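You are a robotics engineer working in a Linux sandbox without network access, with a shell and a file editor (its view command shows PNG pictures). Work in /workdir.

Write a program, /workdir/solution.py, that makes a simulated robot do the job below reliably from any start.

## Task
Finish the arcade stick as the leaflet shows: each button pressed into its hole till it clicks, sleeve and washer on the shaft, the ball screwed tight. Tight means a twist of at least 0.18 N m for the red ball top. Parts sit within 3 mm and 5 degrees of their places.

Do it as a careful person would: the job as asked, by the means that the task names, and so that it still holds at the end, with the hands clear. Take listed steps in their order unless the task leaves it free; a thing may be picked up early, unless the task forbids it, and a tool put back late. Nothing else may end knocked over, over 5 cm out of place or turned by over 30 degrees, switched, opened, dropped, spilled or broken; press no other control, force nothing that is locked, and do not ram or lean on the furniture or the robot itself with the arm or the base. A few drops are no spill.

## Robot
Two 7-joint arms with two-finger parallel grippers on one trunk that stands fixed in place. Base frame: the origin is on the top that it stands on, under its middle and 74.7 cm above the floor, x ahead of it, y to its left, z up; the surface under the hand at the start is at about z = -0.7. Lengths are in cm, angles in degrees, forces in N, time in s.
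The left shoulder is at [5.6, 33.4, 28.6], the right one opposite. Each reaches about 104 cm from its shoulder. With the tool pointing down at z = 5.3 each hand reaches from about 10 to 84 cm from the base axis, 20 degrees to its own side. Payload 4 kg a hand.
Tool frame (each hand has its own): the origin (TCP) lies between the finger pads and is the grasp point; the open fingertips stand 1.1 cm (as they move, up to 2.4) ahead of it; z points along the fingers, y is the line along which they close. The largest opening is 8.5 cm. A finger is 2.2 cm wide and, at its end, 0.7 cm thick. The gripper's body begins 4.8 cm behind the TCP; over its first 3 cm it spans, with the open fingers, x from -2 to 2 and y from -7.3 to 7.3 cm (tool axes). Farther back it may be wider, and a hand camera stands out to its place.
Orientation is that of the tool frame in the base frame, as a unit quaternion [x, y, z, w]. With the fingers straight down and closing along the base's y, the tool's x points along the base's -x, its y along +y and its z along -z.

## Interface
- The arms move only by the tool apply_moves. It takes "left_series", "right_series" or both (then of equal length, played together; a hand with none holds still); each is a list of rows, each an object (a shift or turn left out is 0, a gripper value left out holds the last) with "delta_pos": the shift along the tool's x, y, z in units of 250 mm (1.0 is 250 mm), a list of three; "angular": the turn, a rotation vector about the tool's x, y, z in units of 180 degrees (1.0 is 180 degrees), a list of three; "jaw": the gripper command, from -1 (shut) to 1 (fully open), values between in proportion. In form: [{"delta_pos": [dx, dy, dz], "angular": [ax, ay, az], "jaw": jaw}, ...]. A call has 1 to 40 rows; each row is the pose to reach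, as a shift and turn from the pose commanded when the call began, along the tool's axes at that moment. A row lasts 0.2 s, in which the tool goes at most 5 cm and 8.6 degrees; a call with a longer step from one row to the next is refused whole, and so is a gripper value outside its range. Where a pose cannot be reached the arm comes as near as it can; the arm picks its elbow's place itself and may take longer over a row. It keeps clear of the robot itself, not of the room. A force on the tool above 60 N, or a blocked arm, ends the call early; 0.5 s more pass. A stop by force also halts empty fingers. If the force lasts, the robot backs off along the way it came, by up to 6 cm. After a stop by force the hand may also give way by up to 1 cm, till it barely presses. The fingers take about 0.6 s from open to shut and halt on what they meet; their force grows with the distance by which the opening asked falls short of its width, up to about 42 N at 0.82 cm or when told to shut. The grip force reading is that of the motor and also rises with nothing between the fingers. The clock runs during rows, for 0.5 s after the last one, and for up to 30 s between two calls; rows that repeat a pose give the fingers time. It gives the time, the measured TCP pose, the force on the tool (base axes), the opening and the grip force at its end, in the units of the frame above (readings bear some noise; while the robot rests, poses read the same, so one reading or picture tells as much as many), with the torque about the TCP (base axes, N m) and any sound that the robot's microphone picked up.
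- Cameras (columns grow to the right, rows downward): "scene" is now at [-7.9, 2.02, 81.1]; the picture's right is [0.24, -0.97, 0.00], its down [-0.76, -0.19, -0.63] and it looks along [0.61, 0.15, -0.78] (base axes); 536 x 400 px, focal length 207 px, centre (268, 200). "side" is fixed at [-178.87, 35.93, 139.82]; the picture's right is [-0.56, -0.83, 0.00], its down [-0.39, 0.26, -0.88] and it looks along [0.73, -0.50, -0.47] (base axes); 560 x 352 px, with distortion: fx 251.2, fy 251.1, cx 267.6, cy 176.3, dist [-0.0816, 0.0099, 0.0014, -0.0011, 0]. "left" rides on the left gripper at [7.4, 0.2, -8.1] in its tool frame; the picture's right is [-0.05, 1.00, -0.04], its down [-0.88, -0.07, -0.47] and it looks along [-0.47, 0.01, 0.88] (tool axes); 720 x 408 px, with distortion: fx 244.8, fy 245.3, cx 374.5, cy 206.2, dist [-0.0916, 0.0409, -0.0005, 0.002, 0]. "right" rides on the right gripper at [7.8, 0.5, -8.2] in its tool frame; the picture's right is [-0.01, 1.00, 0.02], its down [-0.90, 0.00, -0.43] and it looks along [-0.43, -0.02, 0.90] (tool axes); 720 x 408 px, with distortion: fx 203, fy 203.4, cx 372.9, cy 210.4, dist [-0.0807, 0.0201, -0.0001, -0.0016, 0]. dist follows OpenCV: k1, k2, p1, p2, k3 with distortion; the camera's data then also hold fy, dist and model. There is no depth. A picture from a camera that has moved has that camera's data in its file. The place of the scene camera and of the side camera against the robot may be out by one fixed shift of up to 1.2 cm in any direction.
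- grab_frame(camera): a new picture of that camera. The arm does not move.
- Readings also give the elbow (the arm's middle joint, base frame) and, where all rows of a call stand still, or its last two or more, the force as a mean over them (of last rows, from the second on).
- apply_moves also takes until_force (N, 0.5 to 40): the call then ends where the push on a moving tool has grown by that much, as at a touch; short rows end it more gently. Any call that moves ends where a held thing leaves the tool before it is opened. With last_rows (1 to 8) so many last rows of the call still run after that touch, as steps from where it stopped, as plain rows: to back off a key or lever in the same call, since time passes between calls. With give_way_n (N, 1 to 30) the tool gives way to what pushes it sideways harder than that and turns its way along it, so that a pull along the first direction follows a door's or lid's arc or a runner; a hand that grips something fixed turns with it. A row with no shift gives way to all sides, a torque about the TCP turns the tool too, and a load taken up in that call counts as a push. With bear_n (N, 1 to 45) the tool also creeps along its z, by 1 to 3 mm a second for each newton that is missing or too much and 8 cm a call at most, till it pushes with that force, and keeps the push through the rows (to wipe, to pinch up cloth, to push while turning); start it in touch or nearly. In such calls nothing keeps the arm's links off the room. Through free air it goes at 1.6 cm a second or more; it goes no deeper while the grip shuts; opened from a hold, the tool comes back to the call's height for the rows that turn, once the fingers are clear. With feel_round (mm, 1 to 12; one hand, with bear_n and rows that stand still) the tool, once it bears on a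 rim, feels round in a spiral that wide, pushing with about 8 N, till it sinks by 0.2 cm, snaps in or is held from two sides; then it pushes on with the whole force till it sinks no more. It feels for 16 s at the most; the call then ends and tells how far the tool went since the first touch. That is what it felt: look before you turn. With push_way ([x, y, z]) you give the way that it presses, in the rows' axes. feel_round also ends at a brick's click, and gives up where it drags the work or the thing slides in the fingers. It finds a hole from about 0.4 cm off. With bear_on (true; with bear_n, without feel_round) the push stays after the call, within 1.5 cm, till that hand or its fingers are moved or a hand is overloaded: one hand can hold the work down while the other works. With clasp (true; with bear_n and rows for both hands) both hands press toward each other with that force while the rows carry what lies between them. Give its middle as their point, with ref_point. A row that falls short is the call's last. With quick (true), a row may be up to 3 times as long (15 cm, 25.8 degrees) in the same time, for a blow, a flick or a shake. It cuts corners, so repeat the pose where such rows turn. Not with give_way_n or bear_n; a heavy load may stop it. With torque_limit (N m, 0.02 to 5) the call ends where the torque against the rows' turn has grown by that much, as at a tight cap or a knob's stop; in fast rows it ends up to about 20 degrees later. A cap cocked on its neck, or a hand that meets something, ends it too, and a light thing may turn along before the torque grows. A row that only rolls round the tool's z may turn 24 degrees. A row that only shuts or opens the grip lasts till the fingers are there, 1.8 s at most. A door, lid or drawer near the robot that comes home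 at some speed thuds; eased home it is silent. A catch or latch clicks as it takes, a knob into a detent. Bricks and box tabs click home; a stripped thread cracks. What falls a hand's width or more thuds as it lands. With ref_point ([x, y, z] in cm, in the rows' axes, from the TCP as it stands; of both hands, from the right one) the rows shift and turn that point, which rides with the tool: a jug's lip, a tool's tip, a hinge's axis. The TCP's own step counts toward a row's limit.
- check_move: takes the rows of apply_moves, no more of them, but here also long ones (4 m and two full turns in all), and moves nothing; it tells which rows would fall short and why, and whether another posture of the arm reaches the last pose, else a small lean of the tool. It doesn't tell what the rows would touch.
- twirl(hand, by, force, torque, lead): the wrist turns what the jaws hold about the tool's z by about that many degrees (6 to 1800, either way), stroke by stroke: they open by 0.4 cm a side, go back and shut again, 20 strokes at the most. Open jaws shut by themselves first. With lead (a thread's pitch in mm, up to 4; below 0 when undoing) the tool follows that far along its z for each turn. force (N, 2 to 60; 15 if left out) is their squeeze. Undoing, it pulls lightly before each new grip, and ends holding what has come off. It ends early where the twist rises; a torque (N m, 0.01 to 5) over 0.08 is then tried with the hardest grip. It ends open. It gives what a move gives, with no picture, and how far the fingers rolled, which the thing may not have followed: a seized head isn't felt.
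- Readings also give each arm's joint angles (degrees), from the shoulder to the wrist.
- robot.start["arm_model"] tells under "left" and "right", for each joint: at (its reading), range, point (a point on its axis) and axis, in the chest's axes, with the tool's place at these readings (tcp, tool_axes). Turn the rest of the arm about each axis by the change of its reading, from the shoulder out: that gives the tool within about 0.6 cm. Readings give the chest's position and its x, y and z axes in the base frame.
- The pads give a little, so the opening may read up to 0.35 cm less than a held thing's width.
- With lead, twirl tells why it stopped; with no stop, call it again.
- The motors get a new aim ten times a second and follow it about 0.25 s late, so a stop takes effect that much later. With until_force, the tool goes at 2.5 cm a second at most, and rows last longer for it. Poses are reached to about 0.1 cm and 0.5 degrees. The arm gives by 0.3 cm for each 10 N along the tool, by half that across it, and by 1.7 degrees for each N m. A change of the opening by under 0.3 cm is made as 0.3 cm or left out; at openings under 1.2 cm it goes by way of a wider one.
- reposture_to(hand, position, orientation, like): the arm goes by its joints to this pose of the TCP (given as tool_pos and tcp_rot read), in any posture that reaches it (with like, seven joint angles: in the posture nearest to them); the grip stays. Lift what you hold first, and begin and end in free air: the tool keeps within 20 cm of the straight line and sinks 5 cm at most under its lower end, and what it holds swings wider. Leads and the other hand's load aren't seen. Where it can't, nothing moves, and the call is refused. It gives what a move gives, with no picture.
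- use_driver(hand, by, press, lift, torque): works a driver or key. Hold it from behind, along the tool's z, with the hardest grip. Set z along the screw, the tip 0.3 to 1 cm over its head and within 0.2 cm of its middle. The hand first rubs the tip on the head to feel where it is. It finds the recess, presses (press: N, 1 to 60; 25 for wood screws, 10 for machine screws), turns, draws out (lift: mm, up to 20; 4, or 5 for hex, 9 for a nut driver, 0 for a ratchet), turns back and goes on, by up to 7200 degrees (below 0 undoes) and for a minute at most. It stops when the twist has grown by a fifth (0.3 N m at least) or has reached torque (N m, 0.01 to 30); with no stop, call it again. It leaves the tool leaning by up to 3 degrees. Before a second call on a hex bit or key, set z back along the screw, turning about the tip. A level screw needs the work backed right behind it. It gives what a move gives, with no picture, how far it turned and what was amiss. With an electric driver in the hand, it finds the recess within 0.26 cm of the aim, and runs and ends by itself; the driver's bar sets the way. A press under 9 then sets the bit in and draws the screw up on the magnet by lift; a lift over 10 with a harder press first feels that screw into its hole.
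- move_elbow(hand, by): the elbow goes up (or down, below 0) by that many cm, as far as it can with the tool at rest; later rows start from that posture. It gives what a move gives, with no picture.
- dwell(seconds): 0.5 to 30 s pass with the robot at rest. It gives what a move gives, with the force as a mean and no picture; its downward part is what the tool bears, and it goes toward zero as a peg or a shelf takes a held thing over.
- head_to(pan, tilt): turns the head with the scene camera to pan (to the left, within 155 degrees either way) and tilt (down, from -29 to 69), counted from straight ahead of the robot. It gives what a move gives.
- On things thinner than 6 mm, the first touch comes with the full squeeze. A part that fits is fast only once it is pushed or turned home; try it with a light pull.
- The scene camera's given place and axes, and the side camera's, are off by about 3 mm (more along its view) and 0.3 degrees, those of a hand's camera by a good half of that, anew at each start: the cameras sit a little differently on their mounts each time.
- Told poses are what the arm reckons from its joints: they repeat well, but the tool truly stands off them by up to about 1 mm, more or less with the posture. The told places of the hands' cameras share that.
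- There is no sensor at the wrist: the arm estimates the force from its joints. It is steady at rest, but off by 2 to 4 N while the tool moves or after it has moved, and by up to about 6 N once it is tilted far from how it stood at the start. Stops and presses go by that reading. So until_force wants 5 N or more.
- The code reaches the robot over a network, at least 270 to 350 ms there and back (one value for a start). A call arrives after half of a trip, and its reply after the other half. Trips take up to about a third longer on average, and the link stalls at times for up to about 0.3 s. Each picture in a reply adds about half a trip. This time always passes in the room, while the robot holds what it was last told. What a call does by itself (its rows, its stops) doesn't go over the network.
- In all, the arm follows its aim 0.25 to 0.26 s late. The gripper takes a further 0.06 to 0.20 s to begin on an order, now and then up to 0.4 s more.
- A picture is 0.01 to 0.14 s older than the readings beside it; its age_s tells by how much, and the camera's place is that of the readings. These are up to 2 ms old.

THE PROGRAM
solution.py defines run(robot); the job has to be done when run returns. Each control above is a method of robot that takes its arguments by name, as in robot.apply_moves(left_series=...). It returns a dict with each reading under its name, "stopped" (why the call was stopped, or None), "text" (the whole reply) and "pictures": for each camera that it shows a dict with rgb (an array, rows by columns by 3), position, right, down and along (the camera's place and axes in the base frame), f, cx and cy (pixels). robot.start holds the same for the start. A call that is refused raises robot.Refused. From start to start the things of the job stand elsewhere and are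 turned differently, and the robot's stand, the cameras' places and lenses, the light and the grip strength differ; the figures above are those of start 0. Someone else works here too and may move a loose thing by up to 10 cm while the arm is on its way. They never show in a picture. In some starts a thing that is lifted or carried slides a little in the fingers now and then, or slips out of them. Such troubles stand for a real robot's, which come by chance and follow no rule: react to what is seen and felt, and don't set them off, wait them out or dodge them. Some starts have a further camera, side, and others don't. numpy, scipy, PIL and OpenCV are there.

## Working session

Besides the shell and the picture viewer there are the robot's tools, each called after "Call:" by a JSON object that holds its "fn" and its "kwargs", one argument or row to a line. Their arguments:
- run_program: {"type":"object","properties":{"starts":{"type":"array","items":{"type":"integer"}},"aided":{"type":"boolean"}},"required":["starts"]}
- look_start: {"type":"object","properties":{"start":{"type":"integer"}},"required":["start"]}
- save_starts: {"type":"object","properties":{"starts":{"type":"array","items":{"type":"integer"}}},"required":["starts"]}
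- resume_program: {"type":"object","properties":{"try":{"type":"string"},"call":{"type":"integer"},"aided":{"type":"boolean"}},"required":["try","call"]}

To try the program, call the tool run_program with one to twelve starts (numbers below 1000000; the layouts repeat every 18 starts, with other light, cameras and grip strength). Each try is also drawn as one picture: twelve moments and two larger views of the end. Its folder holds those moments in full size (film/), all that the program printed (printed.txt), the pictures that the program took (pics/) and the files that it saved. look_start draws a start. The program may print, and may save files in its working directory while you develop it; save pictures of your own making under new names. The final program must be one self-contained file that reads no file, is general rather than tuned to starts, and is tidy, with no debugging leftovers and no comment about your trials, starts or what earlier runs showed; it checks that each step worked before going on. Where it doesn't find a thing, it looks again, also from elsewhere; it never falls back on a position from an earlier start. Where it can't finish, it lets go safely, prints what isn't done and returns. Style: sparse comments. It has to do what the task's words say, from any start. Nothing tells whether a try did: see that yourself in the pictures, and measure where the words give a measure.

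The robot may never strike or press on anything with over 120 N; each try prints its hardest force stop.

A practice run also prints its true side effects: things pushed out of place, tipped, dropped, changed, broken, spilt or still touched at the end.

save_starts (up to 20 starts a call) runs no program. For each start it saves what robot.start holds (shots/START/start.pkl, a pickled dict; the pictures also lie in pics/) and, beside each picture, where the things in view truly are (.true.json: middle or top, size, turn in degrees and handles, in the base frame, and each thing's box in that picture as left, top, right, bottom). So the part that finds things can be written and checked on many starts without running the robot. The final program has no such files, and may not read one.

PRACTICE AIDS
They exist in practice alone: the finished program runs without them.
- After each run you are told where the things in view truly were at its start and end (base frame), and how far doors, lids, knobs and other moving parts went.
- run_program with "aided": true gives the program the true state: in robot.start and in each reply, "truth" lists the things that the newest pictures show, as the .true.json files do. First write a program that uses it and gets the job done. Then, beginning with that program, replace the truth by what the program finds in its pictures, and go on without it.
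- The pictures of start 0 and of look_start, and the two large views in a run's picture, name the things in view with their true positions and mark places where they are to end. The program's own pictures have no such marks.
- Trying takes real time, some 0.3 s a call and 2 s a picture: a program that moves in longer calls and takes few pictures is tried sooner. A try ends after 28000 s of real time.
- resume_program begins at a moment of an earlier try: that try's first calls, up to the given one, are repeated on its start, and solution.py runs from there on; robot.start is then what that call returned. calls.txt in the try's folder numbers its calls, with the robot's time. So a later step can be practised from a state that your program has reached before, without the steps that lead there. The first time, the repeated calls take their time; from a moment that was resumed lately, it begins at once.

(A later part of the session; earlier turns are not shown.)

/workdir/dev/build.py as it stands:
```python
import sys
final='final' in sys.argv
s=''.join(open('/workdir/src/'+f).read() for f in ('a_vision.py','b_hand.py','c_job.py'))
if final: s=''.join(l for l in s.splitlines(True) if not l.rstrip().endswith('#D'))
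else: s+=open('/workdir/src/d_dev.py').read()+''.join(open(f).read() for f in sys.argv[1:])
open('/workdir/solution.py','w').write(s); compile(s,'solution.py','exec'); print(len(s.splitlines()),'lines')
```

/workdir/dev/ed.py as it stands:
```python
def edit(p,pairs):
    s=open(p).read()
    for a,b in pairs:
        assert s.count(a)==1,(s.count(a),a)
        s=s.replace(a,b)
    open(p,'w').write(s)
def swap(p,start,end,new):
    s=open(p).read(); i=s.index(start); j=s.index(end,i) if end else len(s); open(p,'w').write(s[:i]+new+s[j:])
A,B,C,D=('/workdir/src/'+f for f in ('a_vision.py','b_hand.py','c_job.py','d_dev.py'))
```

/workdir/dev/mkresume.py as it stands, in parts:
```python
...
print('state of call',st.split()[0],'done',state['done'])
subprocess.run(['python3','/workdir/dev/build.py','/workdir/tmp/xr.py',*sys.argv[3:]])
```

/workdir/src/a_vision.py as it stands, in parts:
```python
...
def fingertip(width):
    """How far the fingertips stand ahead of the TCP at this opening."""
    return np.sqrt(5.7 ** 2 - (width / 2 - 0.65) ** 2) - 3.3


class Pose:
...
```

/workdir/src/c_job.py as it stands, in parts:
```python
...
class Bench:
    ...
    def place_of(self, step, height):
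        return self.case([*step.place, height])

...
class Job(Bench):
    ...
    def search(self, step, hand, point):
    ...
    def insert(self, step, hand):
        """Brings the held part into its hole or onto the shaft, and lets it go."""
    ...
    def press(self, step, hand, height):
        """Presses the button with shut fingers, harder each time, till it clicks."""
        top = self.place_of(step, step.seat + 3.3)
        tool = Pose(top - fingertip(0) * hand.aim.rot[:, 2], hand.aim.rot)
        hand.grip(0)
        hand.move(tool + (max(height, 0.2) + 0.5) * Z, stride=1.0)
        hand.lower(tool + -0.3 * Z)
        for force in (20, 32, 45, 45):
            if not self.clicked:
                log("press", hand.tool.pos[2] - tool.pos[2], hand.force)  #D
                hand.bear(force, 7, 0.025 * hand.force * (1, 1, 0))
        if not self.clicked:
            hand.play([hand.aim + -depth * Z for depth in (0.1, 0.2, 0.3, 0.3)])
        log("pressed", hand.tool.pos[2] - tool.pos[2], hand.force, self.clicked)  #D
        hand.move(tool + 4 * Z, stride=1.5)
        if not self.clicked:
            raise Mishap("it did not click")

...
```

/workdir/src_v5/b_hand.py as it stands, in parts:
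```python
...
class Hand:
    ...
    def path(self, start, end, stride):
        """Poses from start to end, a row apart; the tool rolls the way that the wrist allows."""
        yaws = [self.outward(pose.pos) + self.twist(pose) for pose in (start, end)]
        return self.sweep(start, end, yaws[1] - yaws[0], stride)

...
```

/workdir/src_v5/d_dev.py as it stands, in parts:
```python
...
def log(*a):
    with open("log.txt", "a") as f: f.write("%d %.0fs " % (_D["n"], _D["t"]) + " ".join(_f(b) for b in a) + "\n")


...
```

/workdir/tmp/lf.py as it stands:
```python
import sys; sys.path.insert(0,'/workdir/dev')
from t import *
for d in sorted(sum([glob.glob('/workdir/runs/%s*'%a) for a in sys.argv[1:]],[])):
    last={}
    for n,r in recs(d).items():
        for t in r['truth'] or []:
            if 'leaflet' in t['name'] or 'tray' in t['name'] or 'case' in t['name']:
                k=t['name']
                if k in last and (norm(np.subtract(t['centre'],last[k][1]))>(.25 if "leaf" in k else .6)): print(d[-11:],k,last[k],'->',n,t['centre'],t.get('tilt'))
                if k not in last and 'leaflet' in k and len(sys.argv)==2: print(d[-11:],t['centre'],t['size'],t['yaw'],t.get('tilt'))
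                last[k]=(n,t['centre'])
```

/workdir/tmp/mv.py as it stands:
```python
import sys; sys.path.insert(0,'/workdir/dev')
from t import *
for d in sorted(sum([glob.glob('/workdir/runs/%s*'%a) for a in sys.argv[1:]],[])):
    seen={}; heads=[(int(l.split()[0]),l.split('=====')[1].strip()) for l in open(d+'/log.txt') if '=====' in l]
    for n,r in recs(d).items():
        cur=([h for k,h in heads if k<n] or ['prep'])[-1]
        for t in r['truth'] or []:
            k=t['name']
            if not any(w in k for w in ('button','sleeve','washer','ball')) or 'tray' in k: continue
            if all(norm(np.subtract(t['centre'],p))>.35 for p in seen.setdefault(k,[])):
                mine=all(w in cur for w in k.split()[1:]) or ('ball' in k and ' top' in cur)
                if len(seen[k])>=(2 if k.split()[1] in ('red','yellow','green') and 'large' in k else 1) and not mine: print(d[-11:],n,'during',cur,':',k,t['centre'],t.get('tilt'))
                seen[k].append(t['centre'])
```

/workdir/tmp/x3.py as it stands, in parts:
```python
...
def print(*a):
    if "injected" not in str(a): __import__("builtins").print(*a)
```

Call:
{"fn": "run_program", "kwargs": {
  "starts": [180015,540008,270001,270002,270003,270006,270007,270012,270009,270016,270004,270011],
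  "aided": true
}}

```text
start 180015: the program ran to its end; ended at 1036 s after 404 calls; force stops 0; side effects: none; picture: runs/033_start180015/film.png
truly, at the start (base frame, cm): arcade stick case middle [51.4, -2.3, 3.5], turned 51.0 degrees; shaft sleeve middle [61.2, -28.0, 1.3], turned 66.0 degrees; dust washer middle [69.3, -24.7, 0.6], turned -55.0 degrees; large red button middle [29.1, 11.6, 1.3], turned 34.0 degrees; large yellow button middle [31.1, 18.3, 1.3], turned -13.0 degrees; large green button middle [31.7, 25.0, 1.3], turned 159.0 degrees; large blue button middle [45.7, 18.8, 0.8], turned 113.0 degrees; large white button middle [19.0, 9.1, 1.3], turned 28.0 degrees; large red button middle [24.7, 6.6, 1.3], turned -110.0 degrees; large yellow button middle [24.7, 21.5, 1.3], turned 68.0 degrees; large green button middle [22.7, 16.0, 1.3], turned -50.0 degrees; small orange button middle [70.5, -14.9, 1.3], turned 41.0 degrees; small purple button middle [63.5, -20.0, 1.3], turned 96.0 degrees; small white button middle [60.1, -23.1, 1.3], turned -119.0 degrees; red ball top middle [75.1, -21.4, 1.3], turned 131.0 degrees; arcade stick leaflet middle [27.8, -24.9, 12.4], turned 131.0 degrees
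truly, at the end (base frame, cm): arcade stick case middle [51.4, -2.3, 3.5], turned 51.0 degrees; shaft sleeve middle [47.0, -10.6, 5.3], turned 50.0 degrees; dust washer middle [47.0, -10.6, 3.8], turned -4.0 degrees; large red button middle [51.3, -3.7, 3.3], turned 41.0 degrees; large yellow button middle [52.7, 0.3, 3.3], turned -82.0 degrees; large green button middle [61.5, 3.4, 3.3], turned 178.0 degrees; large blue button middle [58.1, 6.1, 3.3], turned 152.0 degrees; large white button middle [54.6, -6.4, 3.3], turned -46.0 degrees; large red button middle [56.0, -2.4, 3.3], turned -131.0 degrees; large yellow button middle [58.5, 0.7, 3.3], turned -26.0 degrees; large green button middle [55.2, 3.4, 3.3], turned -89.0 degrees; small orange button middle [48.1, 3.9, 3.3], turned 68.0 degrees; small purple button middle [50.7, 7.0, 3.3], turned 146.0 degrees; small white button middle [53.2, 10.1, 3.3], turned -73.0 degrees; red ball top middle [47.0, -10.6, 8.7], turned -135.0 degrees
done 14 sim 1036 real 1252 cpu 74 MB 185

start 540008: the program ran to its end; ended at 933 s after 395 calls; force stops 0; side effects: none; picture: runs/033_start540008/film.png
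truly, at the start (base frame, cm): arcade stick case middle [56.1, 3.5, 3.5], turned 140.0 degrees; shaft sleeve middle [71.7, -26.7, 1.3], turned -98.0 degrees; dust washer middle [76.6, -23.4, 0.5], turned -39.0 degrees; large red button middle [36.2, 23.9, 1.3], turned -18.0 degrees; large yellow button middle [33.3, 6.2, 1.3], turned 78.0 degrees; large green button middle [38.6, 18.5, 1.3], turned -151.0 degrees; large blue button middle [30.2, 20.8, 1.3], turned -29.0 degrees; large white button middle [37.5, 12.5, 1.3], turned 126.0 degrees; large red button middle [21.8, 5.4, 1.3], turned 56.0 degrees; large yellow button middle [29.5, 2.9, 1.3], turned -147.0 degrees; large green button middle [27.6, 12.9, 1.3], turned 36.0 degrees; small orange button middle [72.4, -19.5, 1.3], turned 10.0 degrees; small purple button middle [66.6, -23.0, 1.3], turned 78.0 degrees; small white button middle [77.6, -10.8, 1.3], turned -104.0 degrees; red ball top middle [81.8, -20.6, 1.3], turned 164.0 degrees; button tray middle [31.3, 13.3, -0.4], turned 143.0 degrees
truly, at the end (base frame, cm): arcade stick case middle [56.1, 3.5, 3.5], turned 140.0 degrees; shaft sleeve middle [64.3, -1.1, 5.3], turned -73.0 degrees; dust washer middle [64.3, -1.1, 3.7], turned 17.0 degrees; large red button middle [56.4, 8.1, 3.3], turned -65.0 degrees; large yellow button middle [53.6, 4.9, 3.3], turned 153.0 degrees; large green button middle [50.7, 13.8, 3.3], turned 150.0 degrees; large blue button middle [47.9, 10.5, 3.3], turned -16.0 degrees; large white button middle [60.4, 6.6, 3.3], turned -172.0 degrees; large red button middle [57.6, 3.3, 3.3], turned 161.0 degrees; large yellow button middle [53.4, 10.7, 3.3], turned -132.0 degrees; large green button middle [50.6, 7.5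, 3.3], turned 49.0 degrees; small orange button middle [49.8, 0.5, 3.3], turned 50.0 degrees; small purple button middle [46.8, 3.1, 3.3], turned 61.0 degrees; small white button middle [43.8, 5.7, 3.3], turned -128.0 degrees; red ball top middle [64.3, -1.1, 8.6], turned -116.0 degrees; arcade stick leaflet middle [32.8, -25.7, 12.4], turned 131.0 degrees
done 14 sim 933 real 1147 cpu 69 MB 186

start 270001: the program ran to its end; ended at 983 s after 403 calls; force stops 0; side effects: none; picture: runs/033_start270001/film.png
truly, at the start (base frame, cm): arcade stick case middle [50.6, -8.2, 4.3], turned 133.0 degrees; shaft sleeve middle [70.6, -34.6, 2.1], turned -138.0 degrees; dust washer middle [76.1, -26.4, 1.4], turned -53.0 degrees; large red button middle [36.1, 14.6, 2.1], turned 167.0 degrees; large yellow button middle [27.5, 15.5, 2.1], turned -151.0 degrees; large green button middle [31.8, 11.4, 2.1], turned -113.0 degrees; large blue button middle [48.1, 23.2, 1.6], turned -124.0 degrees; large white button middle [30.7, 3.8, 2.1], turned 120.0 degrees; large red button middle [25.6, 8.6, 2.1], turned 61.0 degrees; large yellow button middle [48.5, 15.6, 1.6], turned -69.0 degrees; large green button middle [34.4, 19.2, 2.1], turned -142.0 degrees; small orange button middle [77.0, -14.6, 2.1], turned 139.0 degrees; small purple button middle [67.4, -26.6, 2.1], turned 130.0 degrees; small white button middle [72.0, -22.5, 2.1], turned -75.0 degrees; red ball top middle [79.1, -19.9, 2.1], turned -60.0 degrees; button tray middle [33.4, 14.4, 0.5], turned 136.0 degrees
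truly, at the end (base frame, cm): arcade stick case middle [50.6, -8.2, 4.3], turned 133.0 degrees; shaft sleeve middle [58.2, -13.7, 6.1], turned -103.0 degrees; dust washer middle [58.1, -13.7, 4.6], turned -28.0 degrees; large red button middle [52.0, -8.6, 4.1], turned -134.0 degrees; large yellow button middle [48.7, -0.7, 4.1], turned 163.0 degrees; large green button middle [45.6, -3.6, 4.1], turned -117.0 degrees; large blue button middle [43.3, -0.3, 4.1], turned 149.0 degrees; large white button middle [55.2, -5.6, 4.1], turned -179.0 degrees; large red button middle [51.4, -3.6, 4.1], turned 118.0 degrees; large yellow button middle [48.3, -6.6, 4.1], turned -71.0 degrees; large green button middle [46.5, 2.7, 4.1], turned 152.0 degrees; small orange button middle [44.0, -10.5, 4.1], turned -169.0 degrees; small purple button middle [41.3, -7.5, 4.1], turned 110.0 degrees; small white button middle [38.6, -4.6, 4.1], turned -92.0 degrees; red ball top middle [58.1, -13.8, 9.4], turned -37.0 degrees; arcade stick leaflet middle [30.6, -26.6, 13.2], turned 128.0 degrees
done 14 sim 983 real 1233 cpu 75 MB 184

start 270002: the program ran to its end; ended at 982 s after 403 calls; force stops 0; side effects: none; picture: runs/033_start270002/film.png
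truly, at the start (base frame, cm): arcade stick case middle [56.9, -10.5, 4.0], turned 132.0 degrees; shaft sleeve middle [64.2, -41.0, 1.8], turned 44.0 degrees; dust washer middle [72.1, -37.1, 1.0], turned 88.0 degrees; large red button middle [31.6, 11.1, 1.7], turned 113.0 degrees; large yellow button middle [30.2, 2.6, 1.7], turned 93.0 degrees; large green button middle [26.1, 5.6, 1.7], turned -89.0 degrees; large blue button middle [42.4, 20.2, 1.7], turned -12.0 degrees; large white button middle [41.7, 7.9, 1.7], turned 61.0 degrees; large red button middle [35.5, 4.9, 1.7], turned 98.0 degrees; large yellow button middle [35.3, 16.4, 1.7], turned -136.0 degrees; large green button middle [45.3, 11.3, 1.7], turned -83.0 degrees; small orange button middle [74.7, -28.1, 1.7], turned -155.0 degrees; small purple button middle [67.4, -32.8, 1.7], turned -106.0 degrees; small white button middle [63.7, -34.2, 1.7], turned 40.0 degrees; red ball top middle [77.1, -33.6, 1.7], turned 139.0 degrees; arcade stick leaflet middle [28.4, -28.5, 12.8], turned 129.0 degrees
truly, at the end (base frame, cm): arcade stick case middle [56.9, -10.5, 4.0], turned 132.0 degrees; shaft sleeve middle [64.4, -16.2, 5.8], turned 38.0 degrees; dust washer middle [64.3, -16.2, 4.2], turned 127.0 degrees; large red button middle [57.8, -6.0, 3.8], turned 160.0 degrees; large yellow button middle [54.6, -8.8, 3.8], turned 104.0 degrees; large green button middle [52.9, 0.4, 3.8], turned -67.0 degrees; large blue button middle [49.7, -2.5, 3.8], turned -72.0 degrees; large white button middle [61.5, -8.0, 3.8], turned -25.0 degrees; large red button middle [58.3, -10.9, 3.8], turned 81.0 degrees; large yellow button middle [55.1, -3.0, 3.8], turned 138.0 degrees; large green button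 middle [51.9, -5.9, 3.8], turned -141.0 degrees; small orange button middle [50.3, -12.7, 3.8], turned -135.0 degrees; small purple button middle [47.6, -9.7, 3.8], turned -120.0 degrees; small white button middle [45.0, -6.8, 3.8], turned 22.0 degrees; red ball top middle [64.4, -16.2, 9.1], turned 159.0 degrees; arcade stick leaflet middle [28.4, -28.5, 12.8], turned 129.0 degrees
done 14 sim 982 real 1186 cpu 73 MB 186

start 270003: the program ran to its end; ended at 1004 s after 397 calls; force stops 0; side effects: none; picture: runs/033_start270003/film.png
truly, at the start (base frame, cm): arcade stick case middle [50.6, -4.0, 3.4], turned 41.0 degrees; shaft sleeve middle [57.1, -32.5, 1.2], turned 130.0 degrees; dust washer middle [65.4, -26.4, 0.5], turned 116.0 degrees; large red button middle [22.6, 11.2, 1.2], turned 174.0 degrees; large yellow button middle [39.7, 24.4, 1.2], turned 83.0 degrees; large green button middle [27.1, 17.4, 1.2], turned 3.0 degrees; large blue button middle [34.8, 16.9, 1.2], turned 164.0 degrees; large white button middle [30.1, 22.3, 1.2], turned 14.0 degrees; large red button middle [26.7, 3.9, 1.2], turned 83.0 degrees; large yellow button middle [48.9, 19.1, 0.7], turned 47.0 degrees; large green button middle [30.1, 12.5, 1.2], turned -10.0 degrees; small orange button middle [54.8, -23.1, 1.2], turned 1.0 degrees; small purple button middle [64.7, -15.1, 1.2], turned 128.0 degrees; small white button middle [61.7, -20.3, 1.2], turned -46.0 degrees; red ball top middle [69.9, -20.4, 1.2], turned -4.0 degrees; arcade stick leaflet middle [24.7, -22.5, 12.3], turned 123.0 degrees
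truly, at the end (base frame, cm): arcade stick case middle [50.6, -4.1, 3.4], turned 41.0 degrees; shaft sleeve middle [44.8, -11.5, 5.2], turned 144.0 degrees; dust washer middle [44.8, -11.5, 3.7], turned 153.0 degrees; large red button middle [55.1, -5.0, 3.2], turned 142.0 degrees; large yellow button middle [52.3, -1.8, 3.2], turned -47.0 degrees; large green button middle [61.6, -0.2, 3.2], turned -129.0 degrees; large blue button middle [58.8, 3.0, 3.2], turned -143.0 degrees; large white button middle [53.0, -8.7, 3.2], turned -141.0 degrees; large red button middle [50.2, -5.5, 3.2], turned 105.0 degrees; large yellow button middle [58.2, -2.4, 3.2], turned 71.0 degrees; large green button middle [55.3, 0.8, 3.2], turned 51.0 degrees; small orange button middle [48.5, 2.6, 3.2], turned 98.0 degrees; small purple button middle [51.5, 5.2, 3.2], turned -138.0 degrees; small white button middle [54.6, 7.8, 3.2], turned -11.0 degrees; red ball top middle [44.8, -11.5, 8.6], turned 4.0 degrees; teal t-shirt middle [71.9, -57.1, 3.4], its own corners (two of the hem, then the upper outer ends) [[78.5, -50.4, -0.7], [72.3, -59.1, -0.8], [69.6, -42.1, 0.2], [81.0, -57.1, -0.9]], the middle of its top edge [61.5, -61.9, -0.5], 12% lying open
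done 14 sim 1004 real 1220 cpu 72 MB 185

start 270006: the program ran to its end; ended at 942 s after 390 calls; force stops 0; side effects: none; picture: runs/033_start270006/film.png
truly, at the start (base frame, cm): arcade stick case middle [55.5, -9.1, 4.2], turned -133.0 degrees; shaft sleeve middle [68.1, -37.1, 2.0], turned 132.0 degrees; dust washer middle [72.8, -34.8, 1.2], turned -72.0 degrees; large red button middle [41.1, 17.6, 2.0], turned -178.0 degrees; large yellow button middle [35.1, 16.1, 2.0], turned -137.0 degrees; large green button middle [50.3, 18.6, 2.0], turned 81.0 degrees; large blue button middle [44.0, 13.8, 2.0], turned 128.0 degrees; large white button middle [29.9, 9.5, 2.0], turned -72.0 degrees; large red button middle [27.6, 16.4, 2.0], turned -35.0 degrees; large yellow button middle [43.6, 22.4, 2.0], turned 113.0 degrees; large green button middle [35.3, 9.2, 2.0], turned 14.0 degrees; small orange button middle [63.5, -33.4, 2.0], turned 64.0 degrees; small purple button middle [69.1, -30.7, 2.0], turned -14.0 degrees; small white button middle [76.2, -23.5, 2.0], turned 141.0 degrees; red ball top middle [79.4, -32.3, 2.0], turned -8.0 degrees; arcade stick leaflet middle [29.9, -24.8, 13.1], turned 131.0 degrees
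truly, at the end (base frame, cm): arcade stick case middle [55.5, -9.1, 4.2], turned -133.0 degrees; shaft sleeve middle [60.4, -1.1, 6.0], turned 138.0 degrees; dust washer middle [60.4, -1.1, 4.4], turned -15.0 degrees; large red button middle [55.7, -7.7, 4.0], turned -139.0 degrees; large yellow button middle [48.2, -11.6, 4.0], turned -87.0 degrees; large green button middle [45.0, -14.2, 4.0], turned 150.0 degrees; large blue button middle [48.2, -17.1, 4.0], turned 39.0 degrees; large white button middle [52.6, -4.8, 4.0], turned -80.0 degrees; large red button middle [50.9, -8.7, 4.0], turned -135.0 degrees; large yellow button middle [54.1, -11.6, 4.0], turned 73.0 degrees; large green button middle [51.4, -14.5, 4.0], turned -52.0 degrees; small orange button middle [58.3, -15.5, 4.0], turned 83.0 degrees; small purple button middle [55.6, -18.5, 4.0], turned 6.0 degrees; small white button middle [52.9, -21.4, 4.0], turned 130.0 degrees; red ball top middle [60.4, -1.1, 9.3], turned 17.0 degrees; teal t-shirt middle [74.7, -61.7, 4.2], its own corners (two of the hem, then the upper outer ends) [[81.6, -55.3, 0.1], [75.1, -63.8, -0.1], [73.1, -46.6, 1.0], [83.8, -62.2, -0.1]], the middle of its top edge [64.1, -66.0, 0.3], 12% lying open
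done 14 sim 941 real 1162 cpu 69 MB 184

start 270007: the program ran to its end; ended at 971 s after 401 calls; force stops 0; side effects: none; picture: runs/033_start270007/film.png
truly, at the start (base frame, cm): arcade stick case middle [45.6, -5.4, 3.5], turned 139.0 degrees; shaft sleeve middle [66.6, -31.8, 1.3], turned 111.0 degrees; dust washer middle [71.9, -24.6, 0.6], turned 119.0 degrees; large red button middle [24.6, 17.9, 1.3], turned -132.0 degrees; large yellow button middle [33.1, 10.1, 1.3], turned 6.0 degrees; large green button middle [32.1, 20.7, 1.3], turned -119.0 degrees; large blue button middle [27.4, 6.0, 1.3], turned -152.0 degrees; large white button middle [21.5, 12.3, 1.3], turned -80.0 degrees; large red button middle [37.9, 21.2, 1.3], turned 166.0 degrees; large yellow button middle [36.3, 16.4, 1.3], turned 173.0 degrees; large green button middle [34.9, 25.4, 1.3], turned 95.0 degrees; small orange button middle [59.4, -25.9, 1.3], turned 82.0 degrees; small purple button middle [70.5, -13.7, 1.3], turned -120.0 degrees; small white button middle [66.7, -21.7, 1.3], turned 47.0 degrees; red ball top middle [75.5, -16.5, 1.3], turned 57.0 degrees; arcade stick leaflet middle [27.9, -24.3, 12.4], turned 133.0 degrees
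truly, at the end (base frame, cm): arcade stick case middle [45.6, -5.5, 3.5], turned 139.0 degrees; shaft sleeve middle [53.8, -10.1, 5.3], turned 102.0 degrees; dust washer middle [53.8, -10.1, 3.8], turned 143.0 degrees; large red button middle [45.9, -0.8, 3.3], turned -177.0 degrees; large yellow button middle [43.1, -4.1, 3.3], turned 15.0 degrees; large green button middle [40.1, -1.5, 3.3], turned 146.0 degrees; large blue button middle [37.4, 1.6, 3.3], turned -146.0 degrees; large white button middle [49.8, -2.4, 3.3], turned -155.0 degrees; large red button middle [47.0, -5.7, 3.3], turned -158.0 degrees; large yellow button middle [42.9, 1.8, 3.3], turned 157.0 degrees; large green button middle [40.3, 4.9, 3.3], turned 46.0 degrees; small orange button middle [39.3, -8.5, 3.3], turned 46.0 degrees; small purple button middle [36.2, -5.8, 3.3], turned 178.0 degrees; small white button middle [33.2, -3.2, 3.3], turned 25.0 degrees; red ball top middle [53.7, -10.1, 8.7], turned 41.0 degrees
done 14 sim 971 real 1197 cpu 74 MB 186

start 270012: the program ran to its end; ended at 968 s after 402 calls; force stops 0; side effects: none; picture: runs/033_start270012/film.png
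truly, at the start (base frame, cm): arcade stick case middle [54.0, -2.1, 4.4], turned 52.0 degrees; shaft sleeve middle [68.1, -25.0, 2.2], turned -172.0 degrees; dust washer middle [73.5, -21.1, 1.5], turned 130.0 degrees; large red button middle [28.1, 18.0, 2.2], turned -122.0 degrees; large yellow button middle [27.6, 11.9, 2.2], turned -86.0 degrees; large green button middle [24.1, 7.3, 2.2], turned 104.0 degrees; large blue button middle [28.0, 3.9, 2.2], turned -43.0 degrees; large white button middle [35.4, 16.4, 2.2], turned -68.0 degrees; large red button middle [39.8, 20.5, 2.2], turned 126.0 degrees; large yellow button middle [34.1, 24.0, 2.2], turned -105.0 degrees; large green button middle [33.3, 8.6, 2.2], turned 97.0 degrees; small orange button middle [62.0, -18.7, 2.2], turned -159.0 degrees; small purple button middle [68.1, -16.7, 2.2], turned 150.0 degrees; small white button middle [72.3, -9.8, 2.2], turned 179.0 degrees; red ball top middle [79.2, -18.1, 2.2], turned 10.0 degrees; button tray middle [30.8, 14.4, 0.6], turned 145.0 degrees
truly, at the end (base frame, cm): arcade stick case middle [54.0, -2.1, 4.4], turned 51.0 degrees; shaft sleeve middle [49.7, -10.5, 6.2], turned -152.0 degrees; dust washer middle [49.7, -10.5, 4.7], turned 174.0 degrees; large red button middle [53.9, -3.5, 4.2], turned 133.0 degrees; large yellow button middle [55.3, 0.5, 4.2], turned -123.0 degrees; large green button middle [57.7, 3.6, 4.2], turned -160.0 degrees; large blue button middle [60.7, 6.3, 4.2], turned 64.0 degrees; large white button middle [57.2, -6.2, 4.2], turned -70.0 degrees; large red button middle [58.6, -2.2, 4.2], turned 4.0 degrees; large yellow button middle [61.1, 0.9, 4.2], turned -79.0 degrees; large green button middle [64.1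, 3.7, 4.2], turned 137.0 degrees; small orange button middle [50.7, 4.1, 4.2], turned -68.0 degrees; small purple button middle [53.2, 7.2, 4.2], turned 175.0 degrees; small white button middle [55.7, 10.3, 4.2], turned -97.0 degrees; red ball top middle [49.7, -10.4, 9.5], turned 47.0 degrees; arcade stick leaflet middle [32.7, -24.5, 13.3], turned 145.0 degrees
done 14 sim 968 real 1202 cpu 74 MB 184

start 270009: the program ran to its end; ended at 1025 s after 405 calls; force stops 0; side effects: none; picture: runs/033_start270009/film.png
truly, at the start (base frame, cm): arcade stick case middle [48.6, 9.4, 3.6], turned 141.0 degrees; shaft sleeve middle [59.5, -24.2, 1.4], turned -99.0 degrees; dust washer middle [67.2, -18.2, 0.6], turned 152.0 degrees; large red button middle [19.4, 22.4, 1.3], turned -10.0 degrees; large yellow button middle [12.6, 19.0, 1.3], turned -77.0 degrees; large green button middle [33.3, 24.4, 1.3], turned 24.0 degrees; large blue button middle [26.8, 33.5, 1.3], turned -145.0 degrees; large white button middle [24.6, 27.1, 1.3], turned 41.0 degrees; large red button middle [17.2, 13.8, 1.3], turned 139.0 degrees; large yellow button middle [27.8, 19.7, 1.3], turned 166.0 degrees; large green button middle [24.1, 17.0, 1.3], turned -79.0 degrees; small orange button middle [55.0, -15.7, 1.3], turned -28.0 degrees; small purple button middle [70.2, -10.5, 1.3], turned 27.0 degrees; small white button middle [62.4, -13.9, 1.3], turned 49.0 degrees; red ball top middle [73.8, -16.3, 1.3], turned 31.0 degrees; arcade stick leaflet middle [22.9, -19.3, 12.4], turned 134.0 degrees
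truly, at the end (base frame, cm): arcade stick case middle [48.6, 9.3, 3.6], turned 141.0 degrees; shaft sleeve middle [56.9, 4.9, 5.4], turned -90.0 degrees; dust washer middle [56.8, 4.9, 3.8], turned -151.0 degrees; large red button middle [48.8, 14.0, 3.3], turned -67.0 degrees; large yellow button middle [45.7, 16.5, 3.3], turned -171.0 degrees; large green button middle [42.9, 19.5, 3.3], turned -27.0 degrees; large blue button middle [40.2, 16.1, 3.3], turned 152.0 degrees; large white button middle [52.8, 12.5, 3.3], turned 10.0 degrees; large red button middle [50.1, 9.2, 3.3], turned 118.0 degrees; large yellow button middle [46.1, 10.6, 3.3], turned 114.0 degrees; large green button middle [43.0, 13.1, 3.3], turned -81.0 degrees; small orange button middle [42.4, 6.1, 3.3], turned -35.0 degrees; small purple button middle [39.3, 8.6, 3.3], turned 4.0 degrees; small white button middle [36.2, 11.2, 3.3], turned 148.0 degrees; red ball top middle [56.9, 4.9, 8.7], turned 112.0 degrees
done 14 sim 1025 real 1183 cpu 78 MB 187

start 270016: the simulator could not run this start; take another

start 270004: the simulator could not run this start; take another

start 270011: the program ran to its end; ended at 944 s after 388 calls; force stops 0; side effects: none; picture: runs/033_start270011/film.png
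truly, at the start (base frame, cm): arcade stick case middle [42.5, -0.2, 4.2], turned 133.0 degrees; shaft sleeve middle [59.6, -24.5, 2.0], turned -121.0 degrees; dust washer middle [68.0, -19.4, 1.3], turned -46.0 degrees; large red button middle [16.1, 9.6, 2.0], turned 121.0 degrees; large yellow button middle [27.8, 20.0, 2.0], turned 39.0 degrees; large green button middle [23.8, 22.8, 2.0], turned -65.0 degrees; large blue button middle [40.1, 26.3, 1.5], turned -30.0 degrees; large white button middle [18.4, 18.3, 2.0], turned -39.0 degrees; large red button middle [25.7, 11.8, 2.0], turned -34.0 degrees; large yellow button middle [31.1, 32.8, 1.5], turned 176.0 degrees; large green button middle [21.1, 5.4, 2.0], turned 81.0 degrees; small orange button middle [70.7, -7.5, 2.0], turned 19.0 degrees; small purple button middle [65.0, -14.1, 2.0], turned -60.0 degrees; small white button middle [59.2, -15.8, 2.0], turned -114.0 degrees; red ball top middle [74.2, -13.0, 2.0], turned 58.0 degrees; arcade stick leaflet middle [24.4, -21.5, 13.1], turned 153.0 degrees
truly, at the end (base frame, cm): arcade stick case middle [42.5, -0.3, 4.2], turned 133.0 degrees; shaft sleeve middle [50.1, -5.8, 6.0], turned -69.0 degrees; dust washer middle [50.2, -5.7, 4.5], turned -2.0 degrees; large red button middle [43.3, 4.3, 4.0], turned 49.0 degrees; large yellow button middle [40.2, 1.4, 4.0], turned -80.0 degrees; large green button middle [38.3, 10.6, 4.0], turned -128.0 degrees; large blue button middle [35.2, 7.7, 4.0], turned -97.0 degrees; large white button middle [47.1, 2.3, 4.0], turned -127.0 degrees; large red button middle [43.9, -0.6, 4.0], turned -127.0 degrees; large yellow button middle [40.6, 7.3, 4.0], turned 28.0 degrees; large green button middle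 [37.4, 4.3, 4.0], turned 70.0 degrees; small orange button middle [35.9, -2.5, 4.0], turned -21.0 degrees; small purple button middle [33.2, 0.4, 4.0], turned 24.0 degrees; small white button middle [30.5, 3.3, 4.0], turned 24.0 degrees; red ball top middle [50.1, -5.8, 9.4], turned 61.0 degrees
done 14 sim 944 real 1125 cpu 72 MB 184
```

```bash
cd /workdir && cat > dev/sum.sh <<'EOF'
for d in runs/$1_*; do [ -f $d/log.txt ] || continue; echo "== $d  minTrack $(grep track_case $d/log.txt | awk '{print $NF}' | sort -n | head -1) minPlace $(grep in_place $d/log.txt | awk '{print $4}' | sort -n | head -1) minAbove $(grep ' above \[\[' $d/log.txt | awk '{print substr($4,3)}' | sort -n | head -1) pulls $(grep -c ' pull ' $d/log.txt) presses $(grep -c ' press ' $d/log.txt)"; grep -E 'MISHAP|EVENT|search|stand_up|touched|feel |above \[\]|seek_case' $d/log.txt | tail -n +2 | head -n -1 | cut -c1-170 | head -14; done; python3 tmp/lf.py $1 $1 | sort -u; python3 tmp/mv.py $1 | head -12
EOF
bash dev/sum.sh 033
```

```text
== runs/033_start180015  minTrack 0.64 minPlace 0.64 minAbove 0.64 pulls 2 presses 22
347 746s feel 4.02
== runs/033_start270001  minTrack 0.67 minPlace 0.58 minAbove 0.75 pulls 3 presses 24
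== runs/033_start270002  minTrack 0.67 minPlace 0.62 minAbove 0.72 pulls 3 presses 26
== runs/033_start270003  minTrack 0.68 minPlace 0.64 minAbove 0.80 pulls 2 presses 21
== runs/033_start270006  minTrack 0.69 minPlace 0.55 minAbove 0.69 pulls 2 presses 18
== runs/033_start270007  minTrack 0.74 minPlace 0.59 minAbove 0.78 pulls 3 presses 24
== runs/033_start270009  minTrack 0.72 minPlace 0.63 minAbove 0.76 pulls 3 presses 19
67 196s above []
72 202s search [[0.80 [59.65 -20.81 -0.30] 0.00]]
== runs/033_start270011  minTrack 0.78 minPlace 0.61 minAbove 0.72 pulls 2 presses 18
== runs/033_start270012  minTrack 0.75 minPlace 0.57 minAbove 0.72 pulls 2 presses 24
321 636s feel -0.15
== runs/033_start540008  minTrack 0.42 minPlace 0.63 minAbove 0.71 pulls 2 presses 22
```

```bash
cd /workdir && S='s/size \[[^]]*\]//; s/foot_top_z//'; grep -B3 -A8 'track_case.* 0.42$' runs/033_start540008/log.txt | sed "$S" | cut -c1-150; sed -n '/===== sleeve/,/===== washer/p' runs/033_start180015/log.txt | sed "$S" | cut -c1-150 | tail -14; for d in runs/03[023]_*; do [ -f $d/log.txt ] && awk -v d=$d '/=====/{s=$4" "$5} /in_place/{print $4, d, $1, s}' $d/log.txt; done | sort -n | head -12; for d in runs/03[023]_* runs/029_*; do [ -f $d/log.txt ] && awk -v d=$d '/=====/{n=0} / press /{n++} /pressed/{print n}' $d/log.txt; done | sort | uniq -c
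```

```text
242 483s held [0.02 0.01 3.14] slide 0.00 0.55 0.55 TRUTH-est [-0.01 -0.05 -0.11]  tilt 0  [5.30 8.60]
242 483s track_case [0.02 -0.03 0.00] -0.07 0.69
244 488s inserted -0.53 -0.05 [-2.40 0.10 0.50]
247 491s track_case [0.03 -0.00 0.00] -0.02 0.42
247 491s in_place 0.64 [0.01 0.06 0.21] white TRUTH-est [0.07 0.07 0.09]  tilt 0  [1.70 5.00]
250 496s press 0.08 [-2.50 0.50 5.90]
251 498s pressed -0.02 [-6.00 1.70 20.00] True
252 500s ===== lower red button
252 500s candidates [[0.94 [36.24 24.03 -0.40]] [0.70 [81.77 -20.43 -0.84]]]
252 500s plan left 0.63 twist 0.00 z [0.00 0.00 -1.00] gap 1.47 9.00 strain 0.07
255 504s above [[0.80 [36.23 23.99 -0.39]]]
255 504s plan left 0.97 twist 70.00 z [0.00 0.00 -1.00] gap 1.06 0.61 strain 0.07
333 722s near [61.11 -28.13 -0.60] [-0.01 -0.04 -0.07] [0.80 0.83] TRUTH-est [0.09 0.13 0.20]  tilt 0  [-0.40 3.00]
333 722s rivals 0.81 [[0.59 91.58]]
337 728s held [0.03 0.01 3.83] slide 0.20 0.27 0.66 TRUTH-est [0.13 0.09 -0.11]  tilt 1  [-0.40 3.00]
341 735s held [0.03 0.01 3.83] slide 0.20 0.28 0.60 TRUTH-est [0.15 0.11 -0.10]  tilt 0  [9.60 13.00]
341 735s track_case [0.19 -0.02 -0.00] 0.22 0.88
343 740s inserted 4.03 3.73 [0.60 0.20 1.90]
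345 741s held [0.03 0.01 4.03] slide 0.00 0.61 0.61 TRUTH-est [0.13 0.09 0.05]  tilt 1  [9.90 13.30]
345 741s track_case [0.01 0.01 0.00] -0.02 0.88
347 746s feel 4.02
348 752s felt [-0.12 -0.03 -0.17] stopped in row 5 (right hand): it sank and bears again, or is held from two sides; the commanded pose is now the mea
348 752s inserted -0.17 -0.47 [0.60 0.10 0.80]
351 755s track_case [-0.01 -0.01 0.00] -0.00 0.87
351 755s in_place 0.64 [0.01 0.02 0.14] black TRUTH-est [-0.04 -0.00 -0.07]  tilt 0  [3.60 7.00]
351 755s ===== washer
0.04 runs/032_start180015 345 lower green
0.53 runs/032_start180004 341 sleeve 
0.55 runs/032_start180013 339 sleeve 
0.55 runs/033_start270006 337 sleeve 
0.56 runs/032_start180010 348 sleeve 
0.57 runs/030_start72 342 sleeve 
0.57 runs/032_start540000 345 sleeve 
0.57 runs/032_start540005 342 sleeve 
0.57 runs/033_start270012 349 sleeve 
0.58 runs/030_start77 342 sleeve 
0.58 runs/030_start78 341 sleeve 
0.58 runs/032_start180017 337 sleeve 
     82 1
    296 2
     66 3
      7 4
```

```bash
cd /workdir && for d in runs/03[023]_* runs/029_*; do [ -f $d/log.txt ] && awk -v d=$d '/=====/{n=0; s=$4" "$5; b=""} / press /{n++; b=b" | "$4" "$5" "$6" "$7} /pressed/{if(n>=4) print d,s,$1, b, "=>", $4,$5,$6,$7}' $d/log.txt; done; echo;  for d in runs/03[023]_* runs/029_*; do [ -f $d/log.txt ] && awk -v d=$d '/=====/{n=0; s=$4" "$5; b=""} / press /{n++; b=b" | "$4" "$5" "$6" "$7} /pressed/{if(n==3) print d,s,$1, b, "=>", $4,$5,$6,$7}' $d/log.txt; done | head -8
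```

```text
runs/032_start180004 lower yellow 298  | 0.29 [0.90 -0.30 1.60] | 0.20 [-3.00 4.40 20.20] | 0.19 [-4.40 6.30 31.70] | 0.17 [-6.90 8.70 45.20] => 0.13 [-5.30 5.10 45.70]
runs/032_start180017 lower green 318  | 0.39 [-1.00 0.10 0.60] | 0.28 [-3.00 1.90 18.60] | 0.26 [-5.60 2.50 31.30] | 0.25 [-5.60 5.10 45.70] => 0.22 [-3.40 3.30 43.80]
runs/033_start270001 lower yellow 306  | 0.37 [-0.40 0.50 0.70] | 0.23 [-4.90 2.10 20.10] | 0.22 [-6.80 4.70 33.50] | 0.21 [-6.90 4.80 44.00] => 0.18 [-6.70 5.80 49.50]
runs/033_start540008 upper blue 228  | 0.33 [-1.30 1.10 2.70] | 0.25 [-2.70 1.80 19.50] | 0.24 [-5.90 3.50 31.20] | 0.22 [-8.00 4.90 45.40] => 0.19 [-4.60 1.90 44.40]
runs/029_start64 lower yellow 291  | 0.36 [0.50 1.60 -0.40] | 0.20 [-1.50 5.50 20.80] | 0.19 [-3.40 7.10 32.50] | 0.17 [-6.40 8.20 45.60] => 0.14 [-4.30 4.80 44.90]
runs/029_start66 lower red 305  | 0.32 [-1.50 1.00 3.80] | 0.25 [-5.20 2.60 20.30] | 0.24 [-5.20 3.80 31.40] | 0.22 [-7.80 5.10 44.40] => 0.16 [-5.40 4.80 46.60]
runs/029_start71 lower green 317  | 0.36 [-1.70 1.50 2.70] | 0.25 [-2.60 1.70 18.40] | 0.24 [-5.30 3.80 31.30] | 0.23 [-6.50 4.40 43.40] => 0.18 [-3.00 3.60 44.30]

runs/030_start66 upper red 154  | 0.14 [-0.70 0.60 2.40] | 0.12 [-6.60 -3.40 19.80] | 0.10 [-8.00 -4.70 31.70] => -0.01 [-9.90 -6.50 44.40]
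runs/030_start66 lower white 251  | 0.13 [-1.60 1.90 4.00] | 0.11 [-6.10 4.90 19.80] | 0.09 [-8.10 7.50 32.50] => -0.01 [-11.40 7.90 46.90]
runs/030_start66 lower red 276  | 0.12 [-1.30 2.90 9.00] | 0.11 [-4.30 4.60 20.00] | 0.09 [-8.10 6.80 32.10] => 0.00 [-10.30 7.50 45.40]
runs/030_start66 lower yellow 301  | 0.13 [-0.90 1.60 7.90] | 0.12 [-5.90 4.40 19.70] | 0.09 [-6.90 4.30 31.40] => -0.01 [-11.20 6.10 45.40]
runs/030_start72 small orange 83  | 0.24 [-1.60 -1.10 3.00] | 0.20 [-7.10 -4.90 19.50] | 0.20 [-7.80 -5.30 31.50] => 0.11 [-9.00 -7.20 44.60]
runs/030_start72 upper red 156  | 0.11 [-2.50 1.60 5.60] | 0.09 [-6.90 4.70 19.90] | 0.07 [-7.90 5.80 31.50] => -0.03 [-11.20 7.50 45.10]
runs/030_start73 upper green 213  | 0.14 [0.60 -1.00 0.90] | 0.08 [-4.30 1.90 19.60] | 0.05 [-7.30 4.20 32.20] => -0.02 [-11.00 6.40 44.30]
runs/030_start74 small orange 87  | 0.21 [0.30 1.30 1.10] | 0.17 [-3.50 -2.80 20.10] | 0.16 [-5.10 -3.10 30.70] => 0.04 [-11.70 -3.90 45.30]
```

```bash
cd /workdir && cat > tmp/pr.py <<'EOF'
import glob,re,sys,collections,numpy as np
C=collections.defaultdict(collections.Counter); H=collections.defaultdict(list)
for d in sum((glob.glob('runs/%s_*'%r) for r in sys.argv[1:]),[]):
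    try: M={int(l.split()[0]):l for l in open(d+'/moves.txt')}
    except: continue
    for l in open(d+'/log.txt'):
        w=l.split()
        if w[2]=='=====': n=0; small=w[3]=='small'
        if w[2]=='press': n+=1
        if w[2]=='pressed':
            m=re.search(r"push_way': \[([-\d.e]+)",M[int(w[0])]); lean=round(np.degrees(np.arcsin(-float(m.group(1))))/4)*4 if m else 0
            C[small,lean][n]+=1; H[small,lean].append(float(w[3]))
for k in sorted(C): print(k,sorted(C[k].items()),round(np.mean(H[k]),2))
EOF
python3 tmp/pr.py 029 030 032 033; awk '$1>=294 && $1<=299' runs/032_start180004/moves.txt | cut -c1-220
```

```text
(False, -20) [(1, 1), (2, 8)] 0.2
(False, -16) [(1, 7), (2, 14), (3, 7), (4, 6)] 0.19
(False, -12) [(1, 2), (2, 2)] 0.04
(False, -8) [(1, 3), (2, 7)] 0.03
(False, 0) [(1, 31), (2, 172), (3, 48), (4, 1)] -0.0
(False, 8) [(1, 1), (2, 2)] 0.09
(False, 12) [(1, 1), (2, 6)] 0.1
(False, 16) [(1, 3)] 0.21
(False, 20) [(1, 2), (2, 2)] 0.24
(False, 24) [(2, 2)] 0.36
(True, 0) [(1, 25), (2, 65), (3, 7)] 0.0
(True, 8) [(1, 2), (2, 5)] 0.06
(True, 12) [(1, 1), (2, 3), (3, 2)] 0.05
(True, 16) [(1, 2), (2, 4)] 0.1
(True, 20) [(1, 1), (2, 4), (3, 2)] 0.13
294 570.80 l apply 6 [48.37 -11.49 8.13] yaw 13 F [0.90 -0.30 1.60] w 0.00 [39 62 0 47 -14 81 -48] {'until_force': 7} stopped in row 6 (left hand): the force on the tool changed by as much as was asked; the commanded pos
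295 573.00 l apply 7 [48.49 -11.52 8.04] yaw 12 F [-3.00 4.40 20.20] w 0.00 [39 62 0 48 -14 81 -47] {'bear_n': 20, 'push_way': [0.30060589093963075, 0.000479913615549227, 0.9537483253014457]}   
296 575.20 l apply 7 [48.47 -11.52 8.03] yaw 12 F [-4.40 6.30 31.70] w 0.00 [39 61 0 48 -14 80 -47] {'bear_n': 32, 'push_way': [0.30060589093963075, 0.000479913615549227, 0.9537483253014457]}   
297 577.40 l apply 7 [48.46 -11.52 8.01] yaw 12 F [-6.90 8.70 45.20] w 0.00 [39 61 0 49 -14 79 -47] {'bear_n': 45, 'push_way': [0.29523560010479555, -0.007647678797490509, 0.9553938734573147]}   
298 579.60 l apply 7 [48.39 -11.48 7.97] yaw 12 F [-5.30 5.10 45.70] w 0.00 [39 61 0 50 -14 78 -47] {'bear_n': 45, 'push_way': [0.29377822328129344, -0.012092619380603398, 0.9557971144977383]}  snap 
299 581.10 l apply 3 [47.95 -10.99 8.73] yaw 13 F [0.10 0.10 0.10] w 0.00 [39 61 0 48 -14 82 -48]    
```

```bash
cd /workdir && cat > tmp/e5.py <<'EOF'
import sys; sys.path.insert(0,'/workdir/dev')
from ed import *
edit(C,[('''        """Presses the button with shut fingers, harder each time, till it clicks."""
        top = self.place_of(step, step.seat + 3.3)
        tool = Pose(top - fingertip(0) * hand.aim.rot[:, 2], hand.aim.rot)
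''','''        """Presses the button's middle with the lowest point of the shut fingers, ever harder, till it clicks."""
        tip = np.clip(-6 * hand.aim.rot[2, 0], -1, 1) * X + fingertip(0) * Z
        tool = Pose(self.place_of(step, step.seat + 3.3) - hand.aim.rot @ tip, hand.aim.rot)
''')])
EOF
python3 tmp/e5.py; python3 dev/build.py; cat dev/mkresume.py
```

```text
1693 lines
import sys,re,subprocess
d,n=sys.argv[1],int(sys.argv[2])
st=[l for l in open('/workdir/runs/%s/states.txt'%d) if int(l.split()[0])<=n][-1]
state=eval(st.split(' ',1)[1])
if not state['ground']:
    l=[l for l in open('/workdir/runs/%s/log.txt'%d) if ' stock ' in l][0]
    state['ground']=[[float(x) for x in m[1].split()] for m in re.findall(r'([\d.]+) \[([-\d. ]+)\]',l) if float(m[0])>.7]
open('/workdir/tmp/xr.py','w').write('''

def _prep(job):
    dev_restore(job, %r)
    job.ground = np.vstack([job.ground, [job.place_of(s, 0) for s in LEAFLET]])
Job.prepare = _prep
'''%state)
print('state of call',st.split()[0],'done',state['done'])
subprocess.run(['python3','/workdir/dev/build.py','/workdir/tmp/xr.py',*sys.argv[3:]])
```

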